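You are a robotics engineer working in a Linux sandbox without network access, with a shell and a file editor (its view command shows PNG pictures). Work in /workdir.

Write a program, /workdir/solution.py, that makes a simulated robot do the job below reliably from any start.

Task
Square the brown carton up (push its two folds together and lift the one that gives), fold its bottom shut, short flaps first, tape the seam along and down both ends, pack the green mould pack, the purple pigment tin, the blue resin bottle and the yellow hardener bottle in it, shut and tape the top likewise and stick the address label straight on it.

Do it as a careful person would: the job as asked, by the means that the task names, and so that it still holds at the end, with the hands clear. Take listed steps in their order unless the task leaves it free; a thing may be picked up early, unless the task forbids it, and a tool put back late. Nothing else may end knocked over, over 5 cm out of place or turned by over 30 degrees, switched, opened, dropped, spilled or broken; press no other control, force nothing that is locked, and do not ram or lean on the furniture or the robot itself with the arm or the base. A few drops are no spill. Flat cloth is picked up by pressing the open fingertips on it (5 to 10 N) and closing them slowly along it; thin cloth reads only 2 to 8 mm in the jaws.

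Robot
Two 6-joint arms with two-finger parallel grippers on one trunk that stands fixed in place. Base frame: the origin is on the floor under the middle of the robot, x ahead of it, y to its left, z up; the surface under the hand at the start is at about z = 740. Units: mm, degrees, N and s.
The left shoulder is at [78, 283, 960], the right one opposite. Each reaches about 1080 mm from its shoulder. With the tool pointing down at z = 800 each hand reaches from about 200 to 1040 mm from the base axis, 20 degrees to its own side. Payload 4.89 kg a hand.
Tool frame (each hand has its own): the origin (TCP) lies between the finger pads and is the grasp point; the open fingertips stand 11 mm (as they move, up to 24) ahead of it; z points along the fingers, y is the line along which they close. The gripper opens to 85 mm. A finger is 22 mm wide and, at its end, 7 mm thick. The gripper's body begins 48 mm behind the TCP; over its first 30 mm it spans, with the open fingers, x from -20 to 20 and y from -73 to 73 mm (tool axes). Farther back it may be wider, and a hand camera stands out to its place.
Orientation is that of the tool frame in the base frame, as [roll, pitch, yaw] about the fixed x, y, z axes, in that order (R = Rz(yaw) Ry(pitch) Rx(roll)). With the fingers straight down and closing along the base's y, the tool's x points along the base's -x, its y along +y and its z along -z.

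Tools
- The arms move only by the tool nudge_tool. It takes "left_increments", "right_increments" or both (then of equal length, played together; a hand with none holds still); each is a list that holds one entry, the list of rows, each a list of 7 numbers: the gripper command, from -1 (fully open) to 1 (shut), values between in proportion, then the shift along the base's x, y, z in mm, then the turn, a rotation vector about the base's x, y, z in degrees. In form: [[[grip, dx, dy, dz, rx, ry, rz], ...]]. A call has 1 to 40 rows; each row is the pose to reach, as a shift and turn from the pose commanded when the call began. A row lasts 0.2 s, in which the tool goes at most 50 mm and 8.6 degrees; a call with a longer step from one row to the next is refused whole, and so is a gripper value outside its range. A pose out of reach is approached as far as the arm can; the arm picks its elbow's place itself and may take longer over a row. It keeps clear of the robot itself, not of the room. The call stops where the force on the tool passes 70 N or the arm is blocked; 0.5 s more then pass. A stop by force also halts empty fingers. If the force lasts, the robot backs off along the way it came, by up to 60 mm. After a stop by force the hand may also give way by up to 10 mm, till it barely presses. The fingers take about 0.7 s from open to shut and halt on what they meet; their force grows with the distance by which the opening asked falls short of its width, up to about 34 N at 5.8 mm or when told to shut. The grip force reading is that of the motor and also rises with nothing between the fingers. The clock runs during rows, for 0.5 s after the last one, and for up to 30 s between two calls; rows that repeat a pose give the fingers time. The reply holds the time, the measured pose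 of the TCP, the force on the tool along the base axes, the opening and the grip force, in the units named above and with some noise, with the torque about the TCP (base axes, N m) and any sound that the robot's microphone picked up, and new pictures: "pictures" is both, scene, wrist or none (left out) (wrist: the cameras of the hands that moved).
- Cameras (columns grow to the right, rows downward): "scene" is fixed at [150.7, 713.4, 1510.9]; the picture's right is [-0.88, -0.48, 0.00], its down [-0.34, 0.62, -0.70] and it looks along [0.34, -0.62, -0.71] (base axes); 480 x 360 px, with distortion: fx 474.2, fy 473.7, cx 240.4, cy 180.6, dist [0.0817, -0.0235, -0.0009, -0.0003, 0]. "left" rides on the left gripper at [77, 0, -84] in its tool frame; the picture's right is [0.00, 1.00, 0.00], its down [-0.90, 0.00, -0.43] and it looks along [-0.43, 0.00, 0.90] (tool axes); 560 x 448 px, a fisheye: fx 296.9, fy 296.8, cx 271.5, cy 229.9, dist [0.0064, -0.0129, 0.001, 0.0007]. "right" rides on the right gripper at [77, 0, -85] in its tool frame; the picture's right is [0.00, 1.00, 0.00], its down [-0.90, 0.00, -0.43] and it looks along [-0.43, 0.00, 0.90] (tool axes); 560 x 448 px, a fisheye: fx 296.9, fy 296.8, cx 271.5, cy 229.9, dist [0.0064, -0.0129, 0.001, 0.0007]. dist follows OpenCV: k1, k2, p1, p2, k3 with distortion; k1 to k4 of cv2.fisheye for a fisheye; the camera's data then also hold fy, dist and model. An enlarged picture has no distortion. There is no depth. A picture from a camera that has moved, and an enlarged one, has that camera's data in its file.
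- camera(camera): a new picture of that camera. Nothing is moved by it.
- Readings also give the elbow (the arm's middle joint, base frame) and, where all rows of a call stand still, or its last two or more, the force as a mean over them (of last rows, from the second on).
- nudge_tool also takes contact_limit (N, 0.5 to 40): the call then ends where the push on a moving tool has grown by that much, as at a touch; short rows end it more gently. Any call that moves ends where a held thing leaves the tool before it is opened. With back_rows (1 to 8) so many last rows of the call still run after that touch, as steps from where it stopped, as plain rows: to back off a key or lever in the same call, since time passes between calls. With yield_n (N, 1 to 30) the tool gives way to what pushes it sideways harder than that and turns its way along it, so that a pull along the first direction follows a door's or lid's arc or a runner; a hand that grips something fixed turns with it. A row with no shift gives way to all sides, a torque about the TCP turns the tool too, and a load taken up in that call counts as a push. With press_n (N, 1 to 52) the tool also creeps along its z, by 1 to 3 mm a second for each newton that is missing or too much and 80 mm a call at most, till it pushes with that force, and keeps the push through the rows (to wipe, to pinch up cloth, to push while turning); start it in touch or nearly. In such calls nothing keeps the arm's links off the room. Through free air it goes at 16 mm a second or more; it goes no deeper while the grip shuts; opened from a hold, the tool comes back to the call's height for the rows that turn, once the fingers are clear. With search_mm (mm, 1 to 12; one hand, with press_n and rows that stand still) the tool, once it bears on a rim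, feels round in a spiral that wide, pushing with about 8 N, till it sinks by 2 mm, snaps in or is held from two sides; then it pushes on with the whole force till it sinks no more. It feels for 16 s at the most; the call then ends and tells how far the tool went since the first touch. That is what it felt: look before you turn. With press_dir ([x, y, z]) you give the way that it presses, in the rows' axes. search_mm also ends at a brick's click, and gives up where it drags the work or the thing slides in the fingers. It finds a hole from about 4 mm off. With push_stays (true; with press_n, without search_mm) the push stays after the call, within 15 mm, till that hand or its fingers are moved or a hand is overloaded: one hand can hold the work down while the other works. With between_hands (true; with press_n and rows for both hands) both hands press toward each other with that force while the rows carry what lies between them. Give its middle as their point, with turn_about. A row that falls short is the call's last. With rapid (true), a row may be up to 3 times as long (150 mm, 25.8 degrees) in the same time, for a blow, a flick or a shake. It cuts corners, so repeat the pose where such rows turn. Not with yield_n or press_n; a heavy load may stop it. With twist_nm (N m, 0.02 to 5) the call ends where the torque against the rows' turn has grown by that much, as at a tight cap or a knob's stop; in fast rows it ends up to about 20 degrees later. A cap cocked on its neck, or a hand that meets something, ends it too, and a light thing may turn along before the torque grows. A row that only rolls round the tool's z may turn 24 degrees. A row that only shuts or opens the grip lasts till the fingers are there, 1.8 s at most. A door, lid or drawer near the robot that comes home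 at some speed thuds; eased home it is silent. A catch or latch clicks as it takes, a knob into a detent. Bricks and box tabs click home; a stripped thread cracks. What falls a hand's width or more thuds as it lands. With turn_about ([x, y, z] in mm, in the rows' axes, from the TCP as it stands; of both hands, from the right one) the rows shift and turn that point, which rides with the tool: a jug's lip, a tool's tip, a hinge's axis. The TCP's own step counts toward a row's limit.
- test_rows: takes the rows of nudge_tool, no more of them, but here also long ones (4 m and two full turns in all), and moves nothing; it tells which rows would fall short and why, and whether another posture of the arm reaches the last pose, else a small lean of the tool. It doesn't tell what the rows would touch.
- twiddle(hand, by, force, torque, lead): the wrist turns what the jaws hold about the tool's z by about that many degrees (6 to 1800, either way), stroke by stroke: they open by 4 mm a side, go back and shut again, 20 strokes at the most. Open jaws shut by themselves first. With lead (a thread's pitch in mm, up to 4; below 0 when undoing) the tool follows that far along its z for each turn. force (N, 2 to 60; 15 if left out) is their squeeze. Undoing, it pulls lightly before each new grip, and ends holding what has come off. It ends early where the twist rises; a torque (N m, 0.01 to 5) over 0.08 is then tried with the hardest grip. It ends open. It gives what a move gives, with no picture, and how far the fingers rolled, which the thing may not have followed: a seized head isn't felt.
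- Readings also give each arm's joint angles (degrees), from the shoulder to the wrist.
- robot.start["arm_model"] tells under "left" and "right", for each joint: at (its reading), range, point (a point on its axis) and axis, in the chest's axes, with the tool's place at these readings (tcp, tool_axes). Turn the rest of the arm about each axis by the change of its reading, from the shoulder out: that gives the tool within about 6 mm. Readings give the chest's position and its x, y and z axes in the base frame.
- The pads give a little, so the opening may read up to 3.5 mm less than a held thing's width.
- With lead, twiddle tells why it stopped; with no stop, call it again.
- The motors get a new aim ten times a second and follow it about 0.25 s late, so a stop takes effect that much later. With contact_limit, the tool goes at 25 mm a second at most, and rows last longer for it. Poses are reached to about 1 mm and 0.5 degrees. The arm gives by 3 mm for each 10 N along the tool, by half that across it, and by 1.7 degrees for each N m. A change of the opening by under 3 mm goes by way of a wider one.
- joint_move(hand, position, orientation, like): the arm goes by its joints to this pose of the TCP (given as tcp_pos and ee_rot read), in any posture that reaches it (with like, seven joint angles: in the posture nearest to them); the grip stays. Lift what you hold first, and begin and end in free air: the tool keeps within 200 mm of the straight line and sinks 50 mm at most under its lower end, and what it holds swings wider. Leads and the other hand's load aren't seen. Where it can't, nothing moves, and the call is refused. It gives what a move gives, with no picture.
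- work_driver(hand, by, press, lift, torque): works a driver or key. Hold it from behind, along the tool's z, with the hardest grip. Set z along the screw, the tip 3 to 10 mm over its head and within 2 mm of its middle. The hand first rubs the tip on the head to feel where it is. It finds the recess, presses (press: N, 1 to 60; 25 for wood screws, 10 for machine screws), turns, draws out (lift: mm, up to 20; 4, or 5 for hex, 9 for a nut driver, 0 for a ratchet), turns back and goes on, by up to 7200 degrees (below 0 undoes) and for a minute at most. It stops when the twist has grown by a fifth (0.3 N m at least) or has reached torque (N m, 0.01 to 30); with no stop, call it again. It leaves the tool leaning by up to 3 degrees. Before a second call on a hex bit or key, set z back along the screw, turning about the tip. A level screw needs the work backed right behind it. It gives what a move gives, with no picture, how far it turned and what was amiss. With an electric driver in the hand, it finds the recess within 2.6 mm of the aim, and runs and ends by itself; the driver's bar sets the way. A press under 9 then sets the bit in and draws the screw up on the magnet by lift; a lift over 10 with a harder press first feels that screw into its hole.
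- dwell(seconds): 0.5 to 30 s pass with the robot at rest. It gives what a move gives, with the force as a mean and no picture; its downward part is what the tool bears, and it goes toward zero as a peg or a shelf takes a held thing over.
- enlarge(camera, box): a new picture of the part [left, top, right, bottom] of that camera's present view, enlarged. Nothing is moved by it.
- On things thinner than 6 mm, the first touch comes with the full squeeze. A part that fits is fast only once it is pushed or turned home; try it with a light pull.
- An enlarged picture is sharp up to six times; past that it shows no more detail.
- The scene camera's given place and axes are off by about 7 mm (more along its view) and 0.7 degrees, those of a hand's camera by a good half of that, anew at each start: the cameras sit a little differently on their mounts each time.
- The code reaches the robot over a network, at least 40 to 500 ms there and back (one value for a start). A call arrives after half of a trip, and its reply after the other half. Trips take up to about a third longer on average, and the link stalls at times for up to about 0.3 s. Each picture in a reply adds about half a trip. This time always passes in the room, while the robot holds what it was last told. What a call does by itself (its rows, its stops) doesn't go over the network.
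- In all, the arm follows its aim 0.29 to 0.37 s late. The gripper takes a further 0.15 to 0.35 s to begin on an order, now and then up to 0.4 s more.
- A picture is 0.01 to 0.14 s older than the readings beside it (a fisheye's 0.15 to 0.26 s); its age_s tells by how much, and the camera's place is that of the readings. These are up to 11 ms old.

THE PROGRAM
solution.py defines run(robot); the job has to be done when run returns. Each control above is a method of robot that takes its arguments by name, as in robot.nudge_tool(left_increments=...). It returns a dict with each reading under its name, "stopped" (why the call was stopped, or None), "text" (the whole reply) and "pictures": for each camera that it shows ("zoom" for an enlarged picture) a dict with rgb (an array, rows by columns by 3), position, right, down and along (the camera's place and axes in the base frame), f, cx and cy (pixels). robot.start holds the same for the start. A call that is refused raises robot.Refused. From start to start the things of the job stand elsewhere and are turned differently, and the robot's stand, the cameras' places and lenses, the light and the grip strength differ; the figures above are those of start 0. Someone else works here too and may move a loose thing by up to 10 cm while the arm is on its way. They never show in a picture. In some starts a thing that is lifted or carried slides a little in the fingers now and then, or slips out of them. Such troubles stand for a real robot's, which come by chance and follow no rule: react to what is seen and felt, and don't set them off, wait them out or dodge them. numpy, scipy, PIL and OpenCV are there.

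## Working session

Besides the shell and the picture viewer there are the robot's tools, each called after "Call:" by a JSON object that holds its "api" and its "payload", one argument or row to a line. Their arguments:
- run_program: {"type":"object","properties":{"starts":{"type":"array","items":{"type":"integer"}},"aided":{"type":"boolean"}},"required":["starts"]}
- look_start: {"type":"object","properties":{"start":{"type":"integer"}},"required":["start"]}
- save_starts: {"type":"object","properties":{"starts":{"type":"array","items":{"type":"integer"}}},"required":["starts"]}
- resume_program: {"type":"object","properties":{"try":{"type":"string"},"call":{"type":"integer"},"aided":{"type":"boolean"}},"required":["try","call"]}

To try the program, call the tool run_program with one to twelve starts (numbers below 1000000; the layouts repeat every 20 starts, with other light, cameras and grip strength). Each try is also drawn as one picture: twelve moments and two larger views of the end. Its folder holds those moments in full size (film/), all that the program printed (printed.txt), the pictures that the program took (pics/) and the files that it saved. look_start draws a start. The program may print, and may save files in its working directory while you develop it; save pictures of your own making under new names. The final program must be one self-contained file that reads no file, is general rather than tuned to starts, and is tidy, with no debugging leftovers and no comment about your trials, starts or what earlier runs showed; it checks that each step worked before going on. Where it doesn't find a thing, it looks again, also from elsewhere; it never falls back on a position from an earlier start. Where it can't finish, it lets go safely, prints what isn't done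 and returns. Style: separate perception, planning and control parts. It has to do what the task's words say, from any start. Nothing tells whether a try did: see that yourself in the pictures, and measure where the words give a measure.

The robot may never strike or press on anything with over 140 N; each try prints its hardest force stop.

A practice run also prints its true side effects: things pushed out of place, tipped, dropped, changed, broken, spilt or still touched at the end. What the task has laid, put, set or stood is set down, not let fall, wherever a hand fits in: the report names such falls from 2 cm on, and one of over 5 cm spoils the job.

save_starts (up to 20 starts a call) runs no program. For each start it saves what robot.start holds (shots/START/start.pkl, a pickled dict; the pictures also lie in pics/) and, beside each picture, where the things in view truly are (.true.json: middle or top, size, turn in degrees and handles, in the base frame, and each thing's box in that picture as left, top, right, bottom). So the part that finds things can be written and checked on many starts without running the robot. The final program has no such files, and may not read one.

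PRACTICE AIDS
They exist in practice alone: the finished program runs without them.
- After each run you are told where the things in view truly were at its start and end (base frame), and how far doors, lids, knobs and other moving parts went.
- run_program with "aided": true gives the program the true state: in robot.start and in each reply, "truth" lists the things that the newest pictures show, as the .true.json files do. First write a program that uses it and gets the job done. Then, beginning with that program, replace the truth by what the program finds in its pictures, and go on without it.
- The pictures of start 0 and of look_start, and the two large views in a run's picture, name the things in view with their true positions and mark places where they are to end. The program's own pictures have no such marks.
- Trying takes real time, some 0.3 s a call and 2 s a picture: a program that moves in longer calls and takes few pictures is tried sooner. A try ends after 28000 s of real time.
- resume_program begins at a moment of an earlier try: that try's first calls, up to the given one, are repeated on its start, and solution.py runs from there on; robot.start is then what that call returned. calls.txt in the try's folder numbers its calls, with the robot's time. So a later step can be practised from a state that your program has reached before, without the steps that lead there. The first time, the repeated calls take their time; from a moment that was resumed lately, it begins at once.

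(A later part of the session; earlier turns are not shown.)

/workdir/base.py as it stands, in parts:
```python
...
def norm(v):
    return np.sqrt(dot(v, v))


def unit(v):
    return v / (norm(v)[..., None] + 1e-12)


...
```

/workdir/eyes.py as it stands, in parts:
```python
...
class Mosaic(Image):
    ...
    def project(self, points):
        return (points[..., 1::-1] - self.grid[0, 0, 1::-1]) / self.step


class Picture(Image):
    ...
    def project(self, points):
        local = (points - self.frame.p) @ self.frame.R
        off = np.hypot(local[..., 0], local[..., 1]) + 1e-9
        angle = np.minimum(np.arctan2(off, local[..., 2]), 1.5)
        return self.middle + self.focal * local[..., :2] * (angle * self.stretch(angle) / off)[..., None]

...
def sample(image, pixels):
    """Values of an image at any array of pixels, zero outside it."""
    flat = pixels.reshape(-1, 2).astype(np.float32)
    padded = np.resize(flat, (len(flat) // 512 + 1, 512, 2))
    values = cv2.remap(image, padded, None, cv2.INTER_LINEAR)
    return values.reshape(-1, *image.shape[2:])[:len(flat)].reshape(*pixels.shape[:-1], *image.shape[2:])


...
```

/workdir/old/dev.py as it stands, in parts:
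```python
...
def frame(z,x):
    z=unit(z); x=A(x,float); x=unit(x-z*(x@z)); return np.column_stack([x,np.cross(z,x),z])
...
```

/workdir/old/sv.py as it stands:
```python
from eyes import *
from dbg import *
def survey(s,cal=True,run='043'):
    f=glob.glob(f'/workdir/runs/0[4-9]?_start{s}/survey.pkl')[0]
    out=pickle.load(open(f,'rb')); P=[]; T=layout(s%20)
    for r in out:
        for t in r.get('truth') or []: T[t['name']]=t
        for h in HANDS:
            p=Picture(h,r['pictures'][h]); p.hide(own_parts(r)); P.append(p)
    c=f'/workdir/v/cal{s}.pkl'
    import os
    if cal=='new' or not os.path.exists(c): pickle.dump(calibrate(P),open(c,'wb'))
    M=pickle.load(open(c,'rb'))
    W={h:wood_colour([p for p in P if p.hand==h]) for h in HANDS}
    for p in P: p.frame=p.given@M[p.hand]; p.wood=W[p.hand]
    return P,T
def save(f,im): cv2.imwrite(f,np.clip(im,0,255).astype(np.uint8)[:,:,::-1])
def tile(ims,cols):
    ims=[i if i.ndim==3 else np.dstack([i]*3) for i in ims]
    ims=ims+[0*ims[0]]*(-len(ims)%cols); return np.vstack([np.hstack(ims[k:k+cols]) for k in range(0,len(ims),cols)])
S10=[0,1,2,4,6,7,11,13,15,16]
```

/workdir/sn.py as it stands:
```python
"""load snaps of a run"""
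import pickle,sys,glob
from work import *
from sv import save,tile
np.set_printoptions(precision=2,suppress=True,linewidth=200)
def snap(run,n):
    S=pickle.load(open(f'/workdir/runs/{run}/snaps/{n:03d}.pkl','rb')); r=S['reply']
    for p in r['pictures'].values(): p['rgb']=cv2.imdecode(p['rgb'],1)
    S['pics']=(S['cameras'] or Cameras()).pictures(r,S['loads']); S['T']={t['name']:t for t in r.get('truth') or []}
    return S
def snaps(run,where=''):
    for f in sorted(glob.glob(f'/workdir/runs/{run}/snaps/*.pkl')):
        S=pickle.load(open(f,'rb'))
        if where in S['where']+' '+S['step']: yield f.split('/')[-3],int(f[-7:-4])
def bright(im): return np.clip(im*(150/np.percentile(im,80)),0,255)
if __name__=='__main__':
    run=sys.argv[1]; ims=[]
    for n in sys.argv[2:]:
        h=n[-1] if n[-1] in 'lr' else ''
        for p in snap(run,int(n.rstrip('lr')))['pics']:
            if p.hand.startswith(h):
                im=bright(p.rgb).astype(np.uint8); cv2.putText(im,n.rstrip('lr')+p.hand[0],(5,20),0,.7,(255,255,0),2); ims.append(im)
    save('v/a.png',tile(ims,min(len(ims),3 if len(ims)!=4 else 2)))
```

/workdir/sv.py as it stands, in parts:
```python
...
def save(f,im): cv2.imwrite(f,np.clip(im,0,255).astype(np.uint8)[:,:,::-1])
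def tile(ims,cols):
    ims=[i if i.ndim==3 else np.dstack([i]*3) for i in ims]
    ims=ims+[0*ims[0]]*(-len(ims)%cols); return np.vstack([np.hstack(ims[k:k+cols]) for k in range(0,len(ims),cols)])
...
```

```bash
cd /workdir && cat eyes.py
```

```text
from base import *

# ================================================================ perception: pictures


COLOURS = {  # log red/green and log blue/green against the table's wood, their spread, log brightness from and to
    "green": (-0.51, -0.02, 0.11, -0.9, 1), "purple": (0.15, 0.82, 0.17, -1.2, 1), "blue": (-0.56, 0.62, 0.17, -1, 1),
    "yellow": (0.03, -0.85, 0.25, -0.9, 1), "red": (0.68, 0.16, 0.2, -0.8, 1), "orange": (0.19, -0.38, 0.13, -1, 1),
    "white": (-0.16, 0.22, 0.08, 0.25, 2), "dark": (-0.2, 0.27, 0.1, -2, -0.1), "mat": (0.06, 0.38, 0.08, -0.6, 1),
    "wood": (0.0, -0.01, 0.07, -0.9, 1), "card": (0.02, -0.06, 0.04, -0.9, 1)}


def remembered(method):
    @functools.wraps(method)
    def recall(self, key):
        store = vars(self).setdefault("results", {})
        if (method, key) not in store:
            store[method, key] = method(self, key)
        return store[method, key]
    return recall


class Image:
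    """Colours and edges of an image whose `project` maps points to pixels."""

    def logs(self):
        return np.log((self.rgb + 4.0) / (self.wood + 4)).astype(np.float32)

    @remembered
    def colour(self, name):
        """How well each pixel shows a colour, from 0 to 1."""
        red, blue, spread, darkest, brightest = COLOURS[name]
        logs = cv2.GaussianBlur(self.logs, (0, 0), 0.7)
        off = ((logs[..., 0] - logs[..., 1] - red) ** 2 + (logs[..., 2] - logs[..., 1] - blue) ** 2) / spread ** 2
        bright = logs.max(-1)
        return (self.open / (1 + off ** 2) * np.clip(np.minimum(bright - darkest, brightest - bright) * 6, 0, 1)).astype(np.float32)

    @remembered
    def edges(self, blur):
        """Edge strength from 0 to 1, as a vector at twice the edge's angle."""
        logs = cv2.GaussianBlur(self.logs, (0, 0), 0.9)
        across, down = (cv2.Sobel(logs, cv2.CV_32F, *order, scale=1 / 8) for order in ((1, 0), (0, 1)))
        field = np.dstack([dot(across, across) - dot(down, down), 2 * dot(across, down)])
        size = norm(field)[..., None] + 1e-9
        field = field / size * (np.sqrt(size) / (np.sqrt(size) + 0.04)) * self.open[..., None]
        return cv2.GaussianBlur(field.astype(np.float32), (0, 0), blur) * np.float32(np.sqrt(max(1, blur / 1.5)))


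class Mosaic(Image):
    """The bench from straight above at one height: the median of all pictures."""

    def __init__(self, pictures, z, step=2.0):
        self.grid, self.step, self.wood = plane_grid(*BENCH, step, z), step, vec(120, 100, 75)
        layers = []
        for picture in pictures:
            pixels = picture.project(self.grid)
            layers.append(np.where(sample(picture.open, pixels)[..., None] > 0.99, sample(picture.logs, pixels), np.inf))
        count = np.isfinite(layers).sum(0)
        self.open = (count[..., 0] > 0).astype(np.float32)
        bright = np.array(layers)[..., 1:2]
        with np.errstate(invalid="ignore"):
            parts = np.concatenate([bright, np.nan_to_num(layers - bright, nan=np.inf)], -1)
        middle = np.nan_to_num(np.take_along_axis(np.sort(parts, 0), count[None, ..., :1] // 2 % len(layers), 0)[0], posinf=0)
        self.logs = (middle[..., :1] + middle[..., 1:]).astype(np.float32)

    def project(self, points):
        return (points[..., 1::-1] - self.grid[0, 0, 1::-1]) / self.step


class Picture(Image):
    """A picture of a hand's camera, with its geometry."""

    def __init__(self, hand, data, mount, wood):
        self.hand, self.rgb = hand, np.ascontiguousarray(data["rgb"])
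        self.given = Frame(data["position"], turn(rotvec(np.column_stack([data["right"], data["down"], data["along"]]))))
        self.frame = self.given @ mount
        self.focal, self.middle = vec(data["f"], data.get("fy", data["f"])), vec(data["cx"], data["cy"])
        self.dist = data["dist"]
        self.open = np.ones(self.rgb.shape[:2], np.float32)
        self.wood = wood

    def stretch(self, angle):
        return 1 + angle ** 2 * np.polyval(self.dist[::-1], angle ** 2)

    def project(self, points):
        local = (points - self.frame.p) @ self.frame.R
        off = np.hypot(local[..., 0], local[..., 1]) + 1e-9
        angle = np.minimum(np.arctan2(off, local[..., 2]), 1.5)
        return self.middle + self.focal * local[..., :2] * (angle * self.stretch(angle) / off)[..., None]

    def sights(self, pixels):
        """Directions of pixels in the camera's own axes."""
        flat = (pixels - self.middle) / self.focal
        angle = off = norm(flat) + 1e-9
        for _ in range(5):
            angle = off / self.stretch(angle)
        return np.concatenate([flat * (np.sin(angle) / off)[..., None], np.cos(angle)[..., None]], -1)

    def at_height(self, pixels, z):
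        rays = self.sights(pixels) @ self.frame.R.T
        return self.frame.p + rays * ((z - self.frame.p[2]) / rays[..., 2:])

    def hide(self, balls):
        """Marks what the robot's own parts cover, and the dark rim of the lens."""
        rows, columns = self.open.shape
        rays = self.sights(np.stack(np.meshgrid(np.arange(2, columns, 4), np.arange(2, rows, 4)), -1))
        local = (balls[:, :3] - self.frame.p) @ self.frame.R
        near = norm(local) > balls[:, 3] + 8
        limit = np.sqrt(1 - ((balls[near, 3] + 3) / norm(local[near])) ** 2)
        covered = (rays @ unit(local[near]).T > limit).any(-1) | (rays[..., 2] < cos(58))
        self.open = cv2.resize((~covered).astype(np.float32), (columns, rows), interpolation=cv2.INTER_NEAREST)


def sample(image, pixels):
    """Values of an image at any array of pixels, zero outside it."""
    flat = pixels.reshape(-1, 2).astype(np.float32)
    padded = np.resize(flat, (len(flat) // 512 + 1, 512, 2))
    values = cv2.remap(image, padded, None, cv2.INTER_LINEAR)
    return values.reshape(-1, *image.shape[2:])[:len(flat)].reshape(*pixels.shape[:-1], *image.shape[2:])


def plane_grid(x_range, y_range, step, z=TABLE):
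    return np.stack(np.broadcast_arrays(np.arange(*x_range, step)[:, None], np.arange(*y_range, step)[None], z), -1).astype(float)


BENCH = (150, 1100), (-620, 620)


def calibrate(pictures):
    """How each camera really sits on its mount, from features seen in several pictures."""
    grid, sift, found = plane_grid(*BENCH, 1.25), cv2.SIFT_create(1200, contrastThreshold=0.02), []
    for picture in pictures:
        pixels = picture.project(grid)
        grey = cv2.cvtColor(picture.rgb, cv2.COLOR_RGB2GRAY)
        view = sample(cv2.convertScaleAbs(grey, alpha=110 / np.median(grey)), pixels)
        mask = cv2.erode((sample(picture.open, pixels) > 0.99).astype(np.uint8), np.ones((15, 15)))
        keys, codes = sift.detectAndCompute(view, mask)
        places = sample(grid.astype(np.float32), np.array([key.pt for key in keys]) - 0.25)
        found.append((picture.sights(picture.project(places)), codes, places))
    pairs = []
    for i, j in zip(*np.triu_indices(len(pictures), 1)):
        (sights_i, codes_i, places_i), (sights_j, codes_j, places_j) = found[i], found[j]
        matches = [(m.queryIdx, m.trainIdx) for m, n in cv2.BFMatcher().knnMatch(codes_i, codes_j, k=2) if m.distance < 0.7 * n.distance]
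        matches = np.array([(a, b) for a, b in matches if norm(places_i[a] - places_j[b]) < 120]).reshape(-1, 2).astype(int)
        if len(matches) > 5 and norm(pictures[i].given.p - pictures[j].given.p) > 60:
            pairs.append((pictures[i], pictures[j], sights_i[matches[:, 0]], sights_j[matches[:, 1]]))

    def mounts(values):
        return {hand: Frame(part[:3], turn(part[3:] / 10)) for hand, part in zip(HANDS, values.reshape(2, 6))}

    def misses(values):
        mount, errors = mounts(values), [values / 10]
        for one, other, sights_a, sights_b in pairs:
            a, b = one.given @ mount[one.hand], other.given @ mount[other.hand]
            rays_a, rays_b, base = sights_a @ a.R.T, sights_b @ b.R.T, unit(b.p - a.p)
            normal_a, normal_b = np.cross(base, rays_a), np.cross(base, rays_b)
            errors.append(300 * dot(normal_a, rays_b) / np.hypot(norm(normal_a), norm(normal_b)))
        return np.concatenate(errors)

    values = np.zeros(12)
    for scale in (3.0, 1.0, 0.3):
        values = least_squares(misses, values, loss="cauchy", f_scale=scale, max_nfev=20).x
    return mounts(values)


def wood_colour(pictures):
    """The colour of the table's wood in one camera, for its white balance."""
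    grid = plane_grid((300, 800), (-200, 350), 6.0)
    logs = np.log(np.vstack([sample(p.rgb, p.project(grid))[sample(p.open, p.project(grid)) > 0.99] for p in pictures]) + 1.0)
    logs = logs[(np.abs(logs[:, 0] - logs[:, 2] - 0.55) < 0.35) & (np.diff(logs) < 0).all(1)]
    return np.exp(np.median(logs - logs[:, 1:2], 0) + np.median(logs[:, 1]))


# ================================================================ perception: matching


def ring(radius, x=0, y=0, count=12):
    return vec(x, y, 0) + radius * level(np.arange(count) * 360 / count)


def match_colours(pictures, marks, window, yaws, step, base=TABLE):
    """Scores a thing's marks (colour, height, points, weight) all over a window. Returns scores, places and yaws."""
    margin = int(max(norm(points).max() for _, _, points, _ in marks) / step) + 1
    ranges = [(low - margin * step, high + margin * step) for low, high in window]
    layers = {}
    for height in {height for _, height, _, _ in marks}:
        grid = plane_grid(*ranges, step, base + height)
        pixels = [picture.project(grid) for picture in pictures]
        seen = sum(sample(picture.open, at) for picture, at in zip(pictures, pixels))
        for colour in {colour for colour, at, _, _ in marks if at == height}:
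            layers[colour, height] = sum(sample(p.colour(colour), at) for p, at in zip(pictures, pixels)) / (seen + 0.03 * len(pictures))
    places = grid[margin:-margin, margin:-margin, :2]
    scores = np.zeros((len(yaws), *places.shape[:2]), np.float32)
    for score, yaw in zip(scores, yaws):
        for colour, height, points, weight in marks:
            for i, j in np.rint(points @ rz(yaw)[:2].T / step).astype(int) + margin:
                score += weight / len(points) * layers[colour, height][i:i + len(score), j:j + score.shape[1]]
    return scores.max(0), places, np.asarray(yaws)[scores.argmax(0)]


def spot(pictures, marks, window, yaws, step=4.0, base=TABLE, allowed=None):
    """The best match of a thing's marks, and its score."""
    scores, places, turns = match_colours(pictures, marks, window, yaws, step, base)
    if allowed is not None:
        scores = np.where(allowed(places), scores, -1)
    best = np.unravel_index(scores.argmax(), scores.shape)
    fine = turns[best] + np.arange(-4, 4.1, 1) * (len(yaws) > 1)
    scores, places, turns = match_colours(pictures, marks, around(places[best], 2 * step), np.unique(fine), 1.0, base)
    scores = cv2.GaussianBlur(scores, (0, 0), 1.0)
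    best = np.unravel_index(scores.argmax(), scores.shape)
    return on_table(*places[best], turns[best], base), float(scores[best])


def around(place, reach):
    return [(middle - reach, middle + reach) for middle in place[:2]]


def line(start, end, gap=8.0):
    """Points along an edge, each with the edge's direction."""
    start, end = vec(*start), vec(*end)
    count = max(2, int(norm(end - start) / gap))
    return np.array([(start + (end - start) * (k + 0.5) / count, unit(end - start)) for k in range(count)])


def outline(corners, gap=8.0):
    return np.vstack([line(a, b, gap) for a, b in zip(corners, np.roll(corners, -1, 0))])


def circle(radius, z, x=0, y=0, count=20):
    angles = np.arange(count) * 360 / count
    return np.stack([vec(x, y, z) + radius * level(angles), level(angles + 90)], 1)


def rectangle(x_range, y_range, z, gap=8.0):
    return outline([(x_range[i], y_range[j], z) for i, j in ((0, 0), (0, 1), (1, 1), (1, 0))], gap)


def edge_strength(image, points, directions, blur):
    """How strongly an image shows an edge at each point, along its direction."""
    pixels = image.project(points)
    way = unit(image.project(points + directions) - pixels)
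    field = sample(image.edges(blur), pixels)
    return field[..., 0] * (way[..., 1] ** 2 - way[..., 0] ** 2) - field[..., 1] * 2 * way[..., 0] * way[..., 1]


def match_edges(views, pose, moves, blur):
    """Mean edge strength for shifts and turns (x, y, yaw) of a pose in its own plane. A view is an image and its edges."""
    total, count = 0, 0
    c, s = cos(moves[:, 2:]), sin(moves[:, 2:])
    for image, edges in views:
        x, y, z = np.moveaxis(edges, -1, 0).reshape(3, 1, -1)
        turned = np.stack([c * x - s * y, s * x + c * y, z + 0 * c], -1).reshape(len(moves), len(edges), 2, 3)
        points = pose @ (turned[:, :, 0] + (moves * (1, 1, 0))[:, None])
        total, count = total + edge_strength(image, points, turned[:, :, 1] @ pose.R.T, blur).sum(1), count + len(edges)
    return total / max(count, 1)


def lattice(reach, step, turn_reach, turn_step):
    shifts, turns = (np.arange(-int(r / s), int(r / s) + 1) * s for r, s in ((reach, step), (turn_reach, turn_step)))
    return np.stack(np.meshgrid(shifts, shifts, turns), -1).reshape(-1, 3)


def align(views, pose, reach, turn_reach=0.0):
    """Shifts and turns a pose until its edges lie on those in the pictures. Returns it with its score."""
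    radius = max(norm(edges[:, 0, :2]).max(initial=10) for _, edges in views)
    step = np.clip(reach / 6, 1, 6)
    while True:
        turn_step = np.degrees(step / radius) * 1.3
        moves = lattice(reach, step, turn_reach, turn_step)
        scores = np.concatenate([match_edges(views, pose, part, max(0.7, round(step * 0.6, 1))) for part in np.array_split(moves, len(moves) // 3000 + 1)])
        pose = pose @ on_table(*moves[scores.argmax()], 0)
        if step < 0.4:
            return pose, float(scores.max())
        reach, step, turn_reach = 1.51 * step, step / 2, 1.51 * turn_step * (turn_reach > 0)


class Cameras:
    """Turns replies into pictures, with what was learnt about each hand's camera."""

    def __init__(self):
        self.mounts, self.wood = {hand: Frame() for hand in HANDS}, {hand: vec(120, 100, 75) for hand in HANDS}

    def pictures(self, reply, loads=None):
        parts = np.vstack([Sweep(hand, [tool_pose(reply, hand)], min(reply[hand + "_opening"], 85), (loads or {}).get(hand)).balls[0] for hand in HANDS])
        pictures = [Picture(hand, reply["pictures"][hand], self.mounts[hand], self.wood[hand]) for hand in HANDS if hand in reply["pictures"]]
        for picture in pictures:
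            picture.hide(parts)
        return pictures

    def learn(self, replies):
        """Calibrates from replies that show the bench, and returns their pictures."""
        pictures = [picture for reply in replies for picture in self.pictures(reply)]
        self.mounts = calibrate(pictures)
        self.wood = {hand: wood_colour([picture for picture in pictures if picture.hand == hand]) for hand in HANDS}
        return [picture for reply in replies for picture in self.pictures(reply)]


# ================================================================ perception: the things on the bench


def item_marks(item):
    body, half = item.height - 1.6 * item.cap, item.width / 2
    if item.cap:
        return [(item.colour, body - 8, ring(half - 5), 0.4), (item.colour, 15, ring(half / 2), 0.3), (item.colour, body / 2, ring(half + 7), -0.3),
                ("white", item.height, ring(item.cap - 4), 0.4), ("white", item.height, ring(item.cap + 5), -0.3)]
    inner, outer = (rectangle((-r, r), (-r, r), 0, 12)[:, 0] if item.square else ring(r) for r in (half - 4, half + 5))
    return [(item.colour, body - 2, inner, 0.6), (item.colour, body / 2, ring(half / 2), 0.4), (item.colour, body - 2, outer, -0.5)]


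def find_item(pictures, item, window, base=TABLE, allowed=None):
    """The foot of an item that stands upright, or None."""
    half = item.width / 2
    foot, score = spot(pictures, item_marks(item), window, np.arange(0, 90, 7.5) if item.square else [0.0], base=base, allowed=allowed)
    edges = rectangle((-half, half), (-half, half), item.height, 6) if item.square else circle(item.cap or half, item.height)
    return align([(picture, edges) for picture in pictures], foot, 4, 5 * item.square)[0] if score > 0.38 else None


GUN_MARKS = [("red", 53, ring(26, *ROLL[:2]), 0.3), ("orange", 53, ring(46, *ROLL[:2]), 0.3), ("red", 53, ring(46, *ROLL[:2]), -0.3),
             ("red", 40, patch(range(-145, -35, 12), (-24, -12)), 0.4), ("red", 40, patch(range(-145, -35, 12), (-37, 1)), -0.3)]
GUN_EDGES = np.vstack([circle(38, 53, *ROLL[:2], 28), circle(54.5, 53, *ROLL[:2], 28),
                       line((-145, -29, 40), (-35, -29, 40), 5), line((-145, -7, 40), (-35, -7, 40), 5)])


def find_gun(pictures, window, yaws=np.arange(0, 360, 6)):
    gun, score = spot(pictures, GUN_MARKS, window, yaws, 5.0)
    return align([(picture, GUN_EDGES) for picture in pictures], gun, 4, 3)[0] + GUN_HEIGHT * Z if score > 0.42 else None


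LABEL_MARKS = [("white", LABEL_HEIGHT, np.vstack([patch(range(-45, 50, 10), (-23, 23)), patch((-46, 46), (-12, 0, 12))]), 0.7),
               ("white", LABEL_HEIGHT, np.vstack([patch(range(-45, 50, 10), (-33, 33)), patch((-57, 58), (-12, 0, 12))]), -0.7),
               ("dark", 10, patch(range(25, 140, 20), (-25, 0, 25)), 0.3)]
LABEL_EDGES = rectangle((-50, 50), (-27, 27), LABEL_HEIGHT - 0.5, 6)


def find_label(pictures, window, yaws=np.arange(0, 360, 6)):
    label, score = spot(pictures, LABEL_MARKS, window, yaws)
    return align([(picture, LABEL_EDGES) for picture in pictures], label, 4, 4)[0] if score > 0.5 else None


LEAFLET_MARKS = [("white", 8, patch((12,), range(-200, 201, 20)), 0.6), ("white", 8, patch((-8,), range(-200, 201, 20)), -0.6),
                 ("white", 8, patch((10, 20), (-202, 202)), 0.2), ("white", 8, patch((5, 12), (-222, 222)), -0.2),
                 ("white", 140, patch((102,), range(-200, 201, 20)), 0.2)]


def find_leaflets(pictures):
    """The leaflets that lean on the wall."""
    found = []
    for _ in range(2):
        def apart(places):
            return np.all([norm(places - other.p[:2]) > 400 for other in found], 0)

        leaflet, score = spot(pictures, LEAFLET_MARKS, BENCH, np.arange(-60, 61, 3), 6.0, allowed=apart)
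        found += [leaflet] * (score > 0.65)
    return found


FLAT_EDGES = np.vstack([line((s * x0, y0, z), (s * x1, y1, z), gap) for s in (1, -1) for x0, y0, x1, y1, z, gap in (
    (112, 155, 112, 30, 9, 10), (116, 25, 116, -158, 10, 10), (47, 155, 47, 30, 9, 14), (51, 25, 51, -158, 10, 14),
    (53, 30, 110, 30, 11, 4), (53, 26, 110, 26, 11, 4), (0, 157, 110, 156, 7, 10), (0, -163, 50, -163, 7, 10), (53, -159, 114, -159, 7, 10))])
FLAT_MARKS = [("card", 9, patch((-100, -75, -25, 25, 75, 100), (-145, -100, -50, 0, 55, 100, 145)), 1.0),
              ("card", 9, np.vstack([patch((-128, 128), range(-150, 151, 30)), patch(range(-100, 101, 25), (-175, 170))]), -0.7)]


def find_flat(pictures, window):
    rough, score = spot(pictures, FLAT_MARKS, window, np.arange(0, 180, 5), 6.0)
    views = [(picture, FLAT_EDGES) for picture in pictures]
    return max((align(views, rough.turned(half), 15, 6) for half in (0, 180)), key=lambda found: found[1])[0] if score > 0.55 else None


class Clutter:
    """The other things on the craft mat, as one low obstacle."""

    top = TABLE + 66

    def __init__(self, pictures, known):
        self.view = Mosaic(pictures, TABLE + 2)
        mat = ndimage.binary_opening(self.view.colour("mat") > 0.4, iterations=4)
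        parts, count = ndimage.label(mat)
        mat &= (np.bincount(parts.ravel()) > 1200)[parts]
        self.mat = self.view.grid[mat]
        inside = np.zeros(mat.shape, np.uint8)
        if mat.any():
            cv2.fillConvexPoly(inside, cv2.convexHull(np.argwhere(mat)[:, ::-1].astype(np.int32)), 1)
        taken = inside.astype(bool) & (self.view.colour("mat") < 0.3) & (self.view.colour("wood") * ~ndimage.binary_erosion(inside, iterations=8) < 0.5)
        for block in known:
            taken &= block.distance(self.view.grid * (1, 1, 0) + block.frame.p[2] * Z) > 6
        taken = ndimage.binary_opening(taken, iterations=5)
        self.free = (ndimage.distance_transform_edt(~taken) * self.view.step - 2 if taken.any() else np.full(mat.shape, 500)).astype(np.float32)

    def distance(self, points):
        pixels = np.clip(self.view.project(points), 0, np.array(self.free.shape[::-1]) - 1)
        aside, above = sample(self.free, pixels), points[..., 2] - self.top
        return np.hypot(np.maximum(aside, 0), np.maximum(above, 0)) + np.minimum(np.maximum(aside, above), 0)


def find_bench(pictures):
    """Everything on the bench, and the names of what was not found."""
    flat, gun, label, leaflets = find_flat(pictures, BENCH), find_gun(pictures, BENCH), find_label(pictures, BENCH), find_leaflets(pictures)

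    def before_leaflets(places):
        return np.all([(places - leaflet.p[:2]) @ leaflet.R[:2, 0] < 10 + 500 * (np.abs((places - leaflet.p[:2]) @ leaflet.R[:2, 1]) > 215)
                       for leaflet in leaflets], 0)

    goods = {item: find_item(pictures, item, BENCH, allowed=before_leaflets) for item in GOODS}
    named = {"carton": flat, "tape gun": gun, "label": label, **{item.name: foot for item, foot in goods.items()}}
    missing = [name for name, pose in named.items() if pose is None]
    if missing:
        return None, missing
    known = [flat_block(flat), *gun_blocks(gun), *feeder_blocks(label), *(item.block(foot) for item, foot in goods.items())]
    clutter = Clutter(pictures, known)
    footprints = [*(block.corners() for block in known), *(leaflet @ patch((0,), (-210, 210)) for leaflet in leaflets), clutter.mat]
    fixed = [clutter, *feeder_blocks(label), *(block for leaflet in leaflets for block in leaflet_blocks(leaflet))]
    return Bench(fixed, ConvexHull(np.vstack(footprints)[:, :2]).equations, flat, gun, label, goods), []


# ================================================================ perception: the carton and what the hands hold


CARTON_SEEN = 0.12  # the least score of a carton's edges


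def in_sight(picture, points, blocks):
    """Which points a picture shows, with some blocks in the way."""
    shown = sample(picture.open, picture.project(points)) > 0.99
    for block in blocks:
        eye, rays = block.frame.inverse() @ picture.frame.p, (points - picture.frame.p) @ block.frame.R + 1e-9
        cuts = (np.array([-block.half, block.half])[:, None] - eye) / rays
        enter, leave = cuts.min(0).max(-1), cuts.max(0).min(-1)
        shown &= (enter > leave) | ((1 - enter) * norm(rays) < 2.5)
    return shown


def panel_views(pictures, carton, panels, frame=Frame()):
    """The edges of some of the carton's panels that each picture shows, in a frame."""
    edges = []
    for panel in panels:
        x, y, z = panel.half
        for face in (-x, x):
            edges.append(outline(panel.frame @ [(face, -y, -z), (face, y, -z), (face, y, z), (face, -y, z)], 12))
    edges, blocks = np.vstack(edges), carton.panels()
    local = (edges - [frame.p, (0, 0, 0)]) @ frame.R
    return [(picture, local[in_sight(picture, edges[:, 0], blocks)]) for picture in pictures]


def panel_score(pictures, carton, panels, blur):
    return match_edges(panel_views(pictures, carton, panels), Frame(), np.zeros((1, 3)), blur)[0]


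def place_carton(pictures, carton, reach, turn_reach):
    """Shifts and turns the carton on the table to fit the pictures. Returns it with its score."""
    level_frame = Frame(carton.frame.p)
    found, score = align(panel_views(pictures, carton, carton.panels(), level_frame), level_frame, reach, turn_reach)
    return carton.changed(frame=found @ level_frame.inverse() @ carton.frame), score


def best_value(score, middle, reach):
    """The angle near a guess with the highest score(angle, blur)."""
    for step, blur in ((4.0, 1.5), (1.0, 0.7)):
        middle = best_of(middle + np.arange(-reach, reach + 0.1, step), lambda angle: score(angle, blur))[0]
        reach = step
    return middle


def find_skew(pictures, carton):
    """The lying carton, with how far its walls lean."""
    def leaning_by(skew):
        return carton.changed(skew=skew, frame=carton.frame + (carton.wall(under).p - carton.changed(skew=skew).wall(under).p))

    under = min((1, 3), key=lambda k: carton.wall(k).p[2])
    carton = max((place_carton(pictures, leaning_by(skew), 36, 9) for skew in range(-24, 25, 6)), key=lambda fit: fit[1])[0]
    return max((place_carton(pictures, leaning_by(carton.skew + more), 6, 2) for more in range(-4, 5)), key=lambda fit: fit[1])


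def find_flaps(pictures, carton, walls, reach=32):
    """The carton with the measured angles of some of its upper flaps."""
    for wall in walls:
        def bent(angle):
            return carton.changed(upper=np.where(np.arange(4) == wall, angle, carton.upper))

        carton = bent(best_value(lambda angle, blur: panel_score(pictures, bent(angle), [bent(angle).flap(wall)], blur), carton.upper[wall], reach))
    return carton


def taped_share(pictures, carton, start, end, normal):
    """The share of a line on the carton along which it is more orange than at both sides."""
    points = line(start, end, 4)[:, 0]
    lanes = [carton.frame @ (points + y * Y) for y in (-10, 10, -48, 48)]
    tints = np.full((len(pictures), len(points)), np.nan)
    for tint, picture in zip(tints, pictures):
        shown = np.all([in_sight(picture, lane, carton.panels()) for lane in lanes], 0)
        shown &= unit(picture.frame.p - lanes[0]) @ carton.frame.R @ normal > cos(76)
        warmth = [sample(picture.logs, picture.project(lane)) @ vec(1, 0, -1) for lane in lanes]
        tint[shown] = (np.min(warmth[:2], 0) - np.max(warmth[2:], 0))[shown]
    seen = np.isfinite(tints).any(0)
    return (np.nanmax(tints[:, seen], 0) > 0.15).mean() if seen.mean() > 0.5 else None


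def find_tape(pictures, carton):
    """The taped shares of the seam and of its two ends; None for one that no picture shows."""
    lines = [((-90, 0, TOP + 2), (90, 0, TOP + 2), Z)] + [((s * END, 0, TOP - 8), (s * END, 0, TOP - 42), s * X) for s in (1, -1)]
    return [taped_share(pictures, carton, *ends) for ends in lines]


def find_grip(picture, tool):
    """The tool's pose in the gun's frame, from the rim of the roll's hub in the hand's own camera; None if it shows no hub."""
    def grip(values):
        return Frame(USUAL_GRIP.p + values[:3], ry(values[3]) @ USUAL_GRIP.R)

    def misses(values):
        eye = grip(values) @ tool.inverse() @ picture.frame
        rays = sights @ eye.R.T
        points = eye.p + rays * ((HUB_FACE - eye.p[2]) / rays[:, 2:])
        return np.append(norm((points - ROLL)[:, :2]) - HUB_RADIUS, values * (0.02, 1.5, 0.05, 0.02))

    logs = cv2.GaussianBlur(picture.logs, (0, 0), 1.0)
    red = ndimage.binary_opening((logs[..., 0] - logs[..., 1] > 0.3) & (logs[..., 2] > logs[..., 1] - 0.1), iterations=3)
    blobs = cv2.findContours(red.astype(np.uint8), cv2.RETR_EXTERNAL, cv2.CHAIN_APPROX_NONE)[0]
    blobs = [blob[:, 0] for blob in blobs if cv2.contourArea(blob) > 5000 and blob[:, 0, 1].min() < picture.middle[1] - 100]
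    if not blobs:
        return None
    rim = max(blobs, key=len)
    sights = picture.sights(rim[rim[:, 1] > 4].astype(float))
    fit = least_squares(misses, np.zeros(4), loss="soft_l1", f_scale=0.3)
    return grip(fit.x) if np.median(np.abs(fit.fun)) < 0.6 else None


def find_stuck_label(pictures, place):
    """The label on the carton near its intended place, or None."""
    marks = [(colour, 0, points, weight) for colour, _, points, weight in LABEL_MARKS[:2]]
    label, score = spot(pictures, marks, around(place.p, 50), place.yaw + np.arange(-40, 41, 5), base=place.p[2])
    return align([(picture, LABEL_EDGES * (1, 1, 0)) for picture in pictures], label, 4, 4)[0] if score > 0.3 else None
```

```bash
cd /workdir && cat sv.py; ls runs/045_start2/snaps | tr '\n' ' '; python3 sn.py 045_start2 206 208 217 231 245 259 2>&1 | tail -3
```

```text
from eyes import *
from tb import layout,true_bench,glob,pickle,time
def save(f,im): cv2.imwrite(f,np.clip(im,0,255).astype(np.uint8)[:,:,::-1])
def tile(ims,cols):
    ims=[i if i.ndim==3 else np.dstack([i]*3) for i in ims]
    ims=ims+[0*ims[0]]*(-len(ims)%cols); return np.vstack([np.hstack(ims[k:k+cols]) for k in range(0,len(ims),cols)])
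S10=[0,1,2,4,6,7,11,13,15,16]
000.pkl 003.pkl 005.pkl 007.pkl 009.pkl 011.pkl 013.pkl 015.pkl 017.pkl 026.pkl 028.pkl 030.pkl 039.pkl 041.pkl 043.pkl 053.pkl 055.pkl 064.pkl 066.pkl 075.pkl 077.pkl 086.pkl 088.pkl 092.pkl 094.pkl 098.pkl 100.pkl 104.pkl 106.pkl 111.pkl 113.pkl 115.pkl 119.pkl 121.pkl 165.pkl 171.pkl 173.pkl 175.pkl 184.pkl 186.pkl 194.pkl 196.pkl 203.pkl 205.pkl 207.pkl 212.pkl 217.pkl 219.pkl 221.pkl 226.pkl 231.pkl 233.pkl 235.pkl 240.pkl 245.pkl 247.pkl 249.pkl 254.pkl 259.pkl 261.pkl 265.pkl 267.pkl 271.pkl 273.pkl 278.pkl 280.pkl 284.pkl 286.pkl 290.pkl 292.pkl 297.pkl 299.pkl 303.pkl 305.pkl 309.pkl 311.pkl 316.pkl 317.pkl     S=pickle.load(open(f'/workdir/runs/{run}/snaps/{n:03d}.pkl','rb')); r=S['reply']
                  ~~~~^^^^^^^^^^^^^^^^^^^^^^^^^^^^^^^^^^^^^^^^^^^^^^^
FileNotFoundError: [Errno 2] No such file or directory: '/workdir/runs/045_start2/snaps/206.pkl'
```

```bash
cd /workdir && python3 sn.py 045_start2 205 207 212 217 235 259 2>&1 | tail -3
```

```text
(no output)
```

View /workdir/v/a.png

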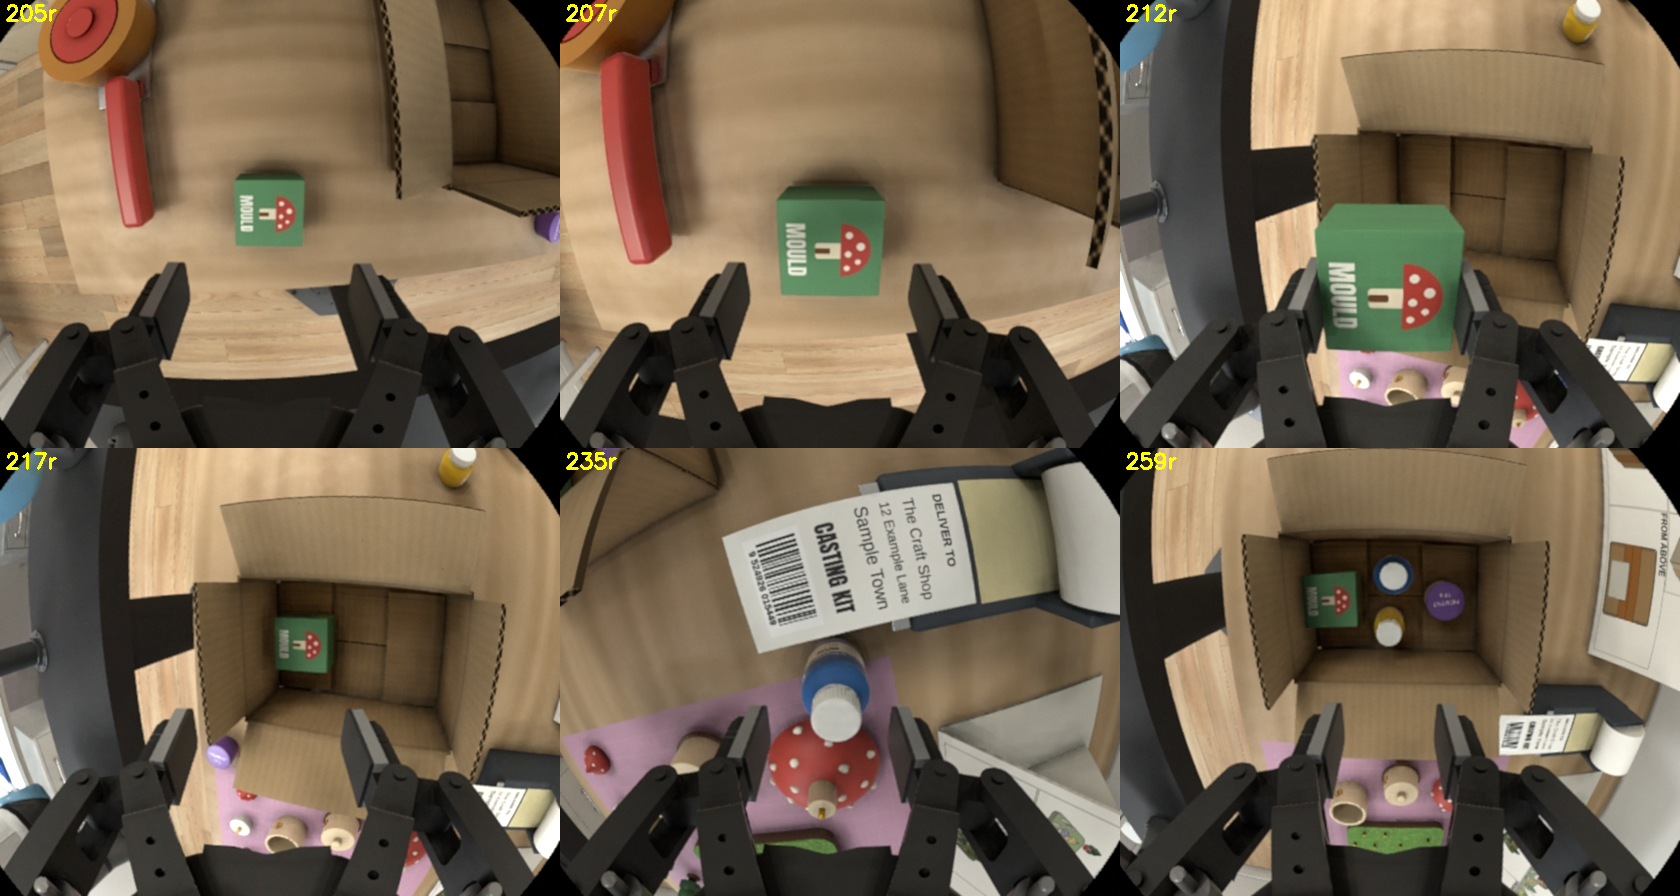

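```bash
cd /workdir && cat > t2.py <<'E'
from sn import *
ims=[]
for item in GOODS[1:]:
  c=[]
  for run,n in snaps('045_start*'):
    if n>235 or n%3: continue
    S=snap(run,n); t=S['T'].get(item.name)
    if not t or t['centre'][2]>790: continue
    for p in S['pics']:
        q=vec(*t['centre']); d=norm(q-p.frame.p); px=p.project(q)
        if 50<px[0]<510 and 50<px[1]<300: c.append((d*(1.2-norm((q-p.frame.p)[:2])/d),run,n,p,q,d))
  c.sort(key=lambda x:x[0])
  for _,run,n,p,q,d in c[:6]:
    z=unit(q-p.frame.p); r=unit(np.cross(z,Z)); u=np.cross(z,r)
    g=q+np.arange(-55,55,.4)[:,None,None]*u+np.arange(-45,45,.4)[None,:,None]*r
    im=sample(bright(p.rgb).astype(np.float32),p.project(g)); ims.append(im); print(item,run,n,round(d),round(np.degrees(np.arccos(-z[2]))))
save('v/a.png',tile(ims,6))
E
OMP_NUM_THREADS=1 python3 t2.py
```

```text
purple pigment tin 045_start16 210 214 38
purple pigment tin 045_start3 99 325 51
purple pigment tin 045_start2 186 503 66
purple pigment tin 045_start16 15 242 37
purple pigment tin 045_start3 99 296 45
purple pigment tin 045_start16 150 523 64
blue resin bottle 045_start2 66 355 62
blue resin bottle 045_start3 99 320 55
blue resin bottle 045_start2 66 507 71
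blue resin bottle 045_start1 30 173 26
blue resin bottle 045_start16 210 167 24
blue resin bottle 045_start16 150 425 61
yellow hardener bottle 045_start3 87 348 59
yellow hardener bottle 045_start3 99 405 62
yellow hardener bottle 045_start16 150 600 69
yellow hardener bottle 045_start3 201 315 43
yellow hardener bottle 045_start3 36 467 58
yellow hardener bottle 045_start1 63 400 51
```

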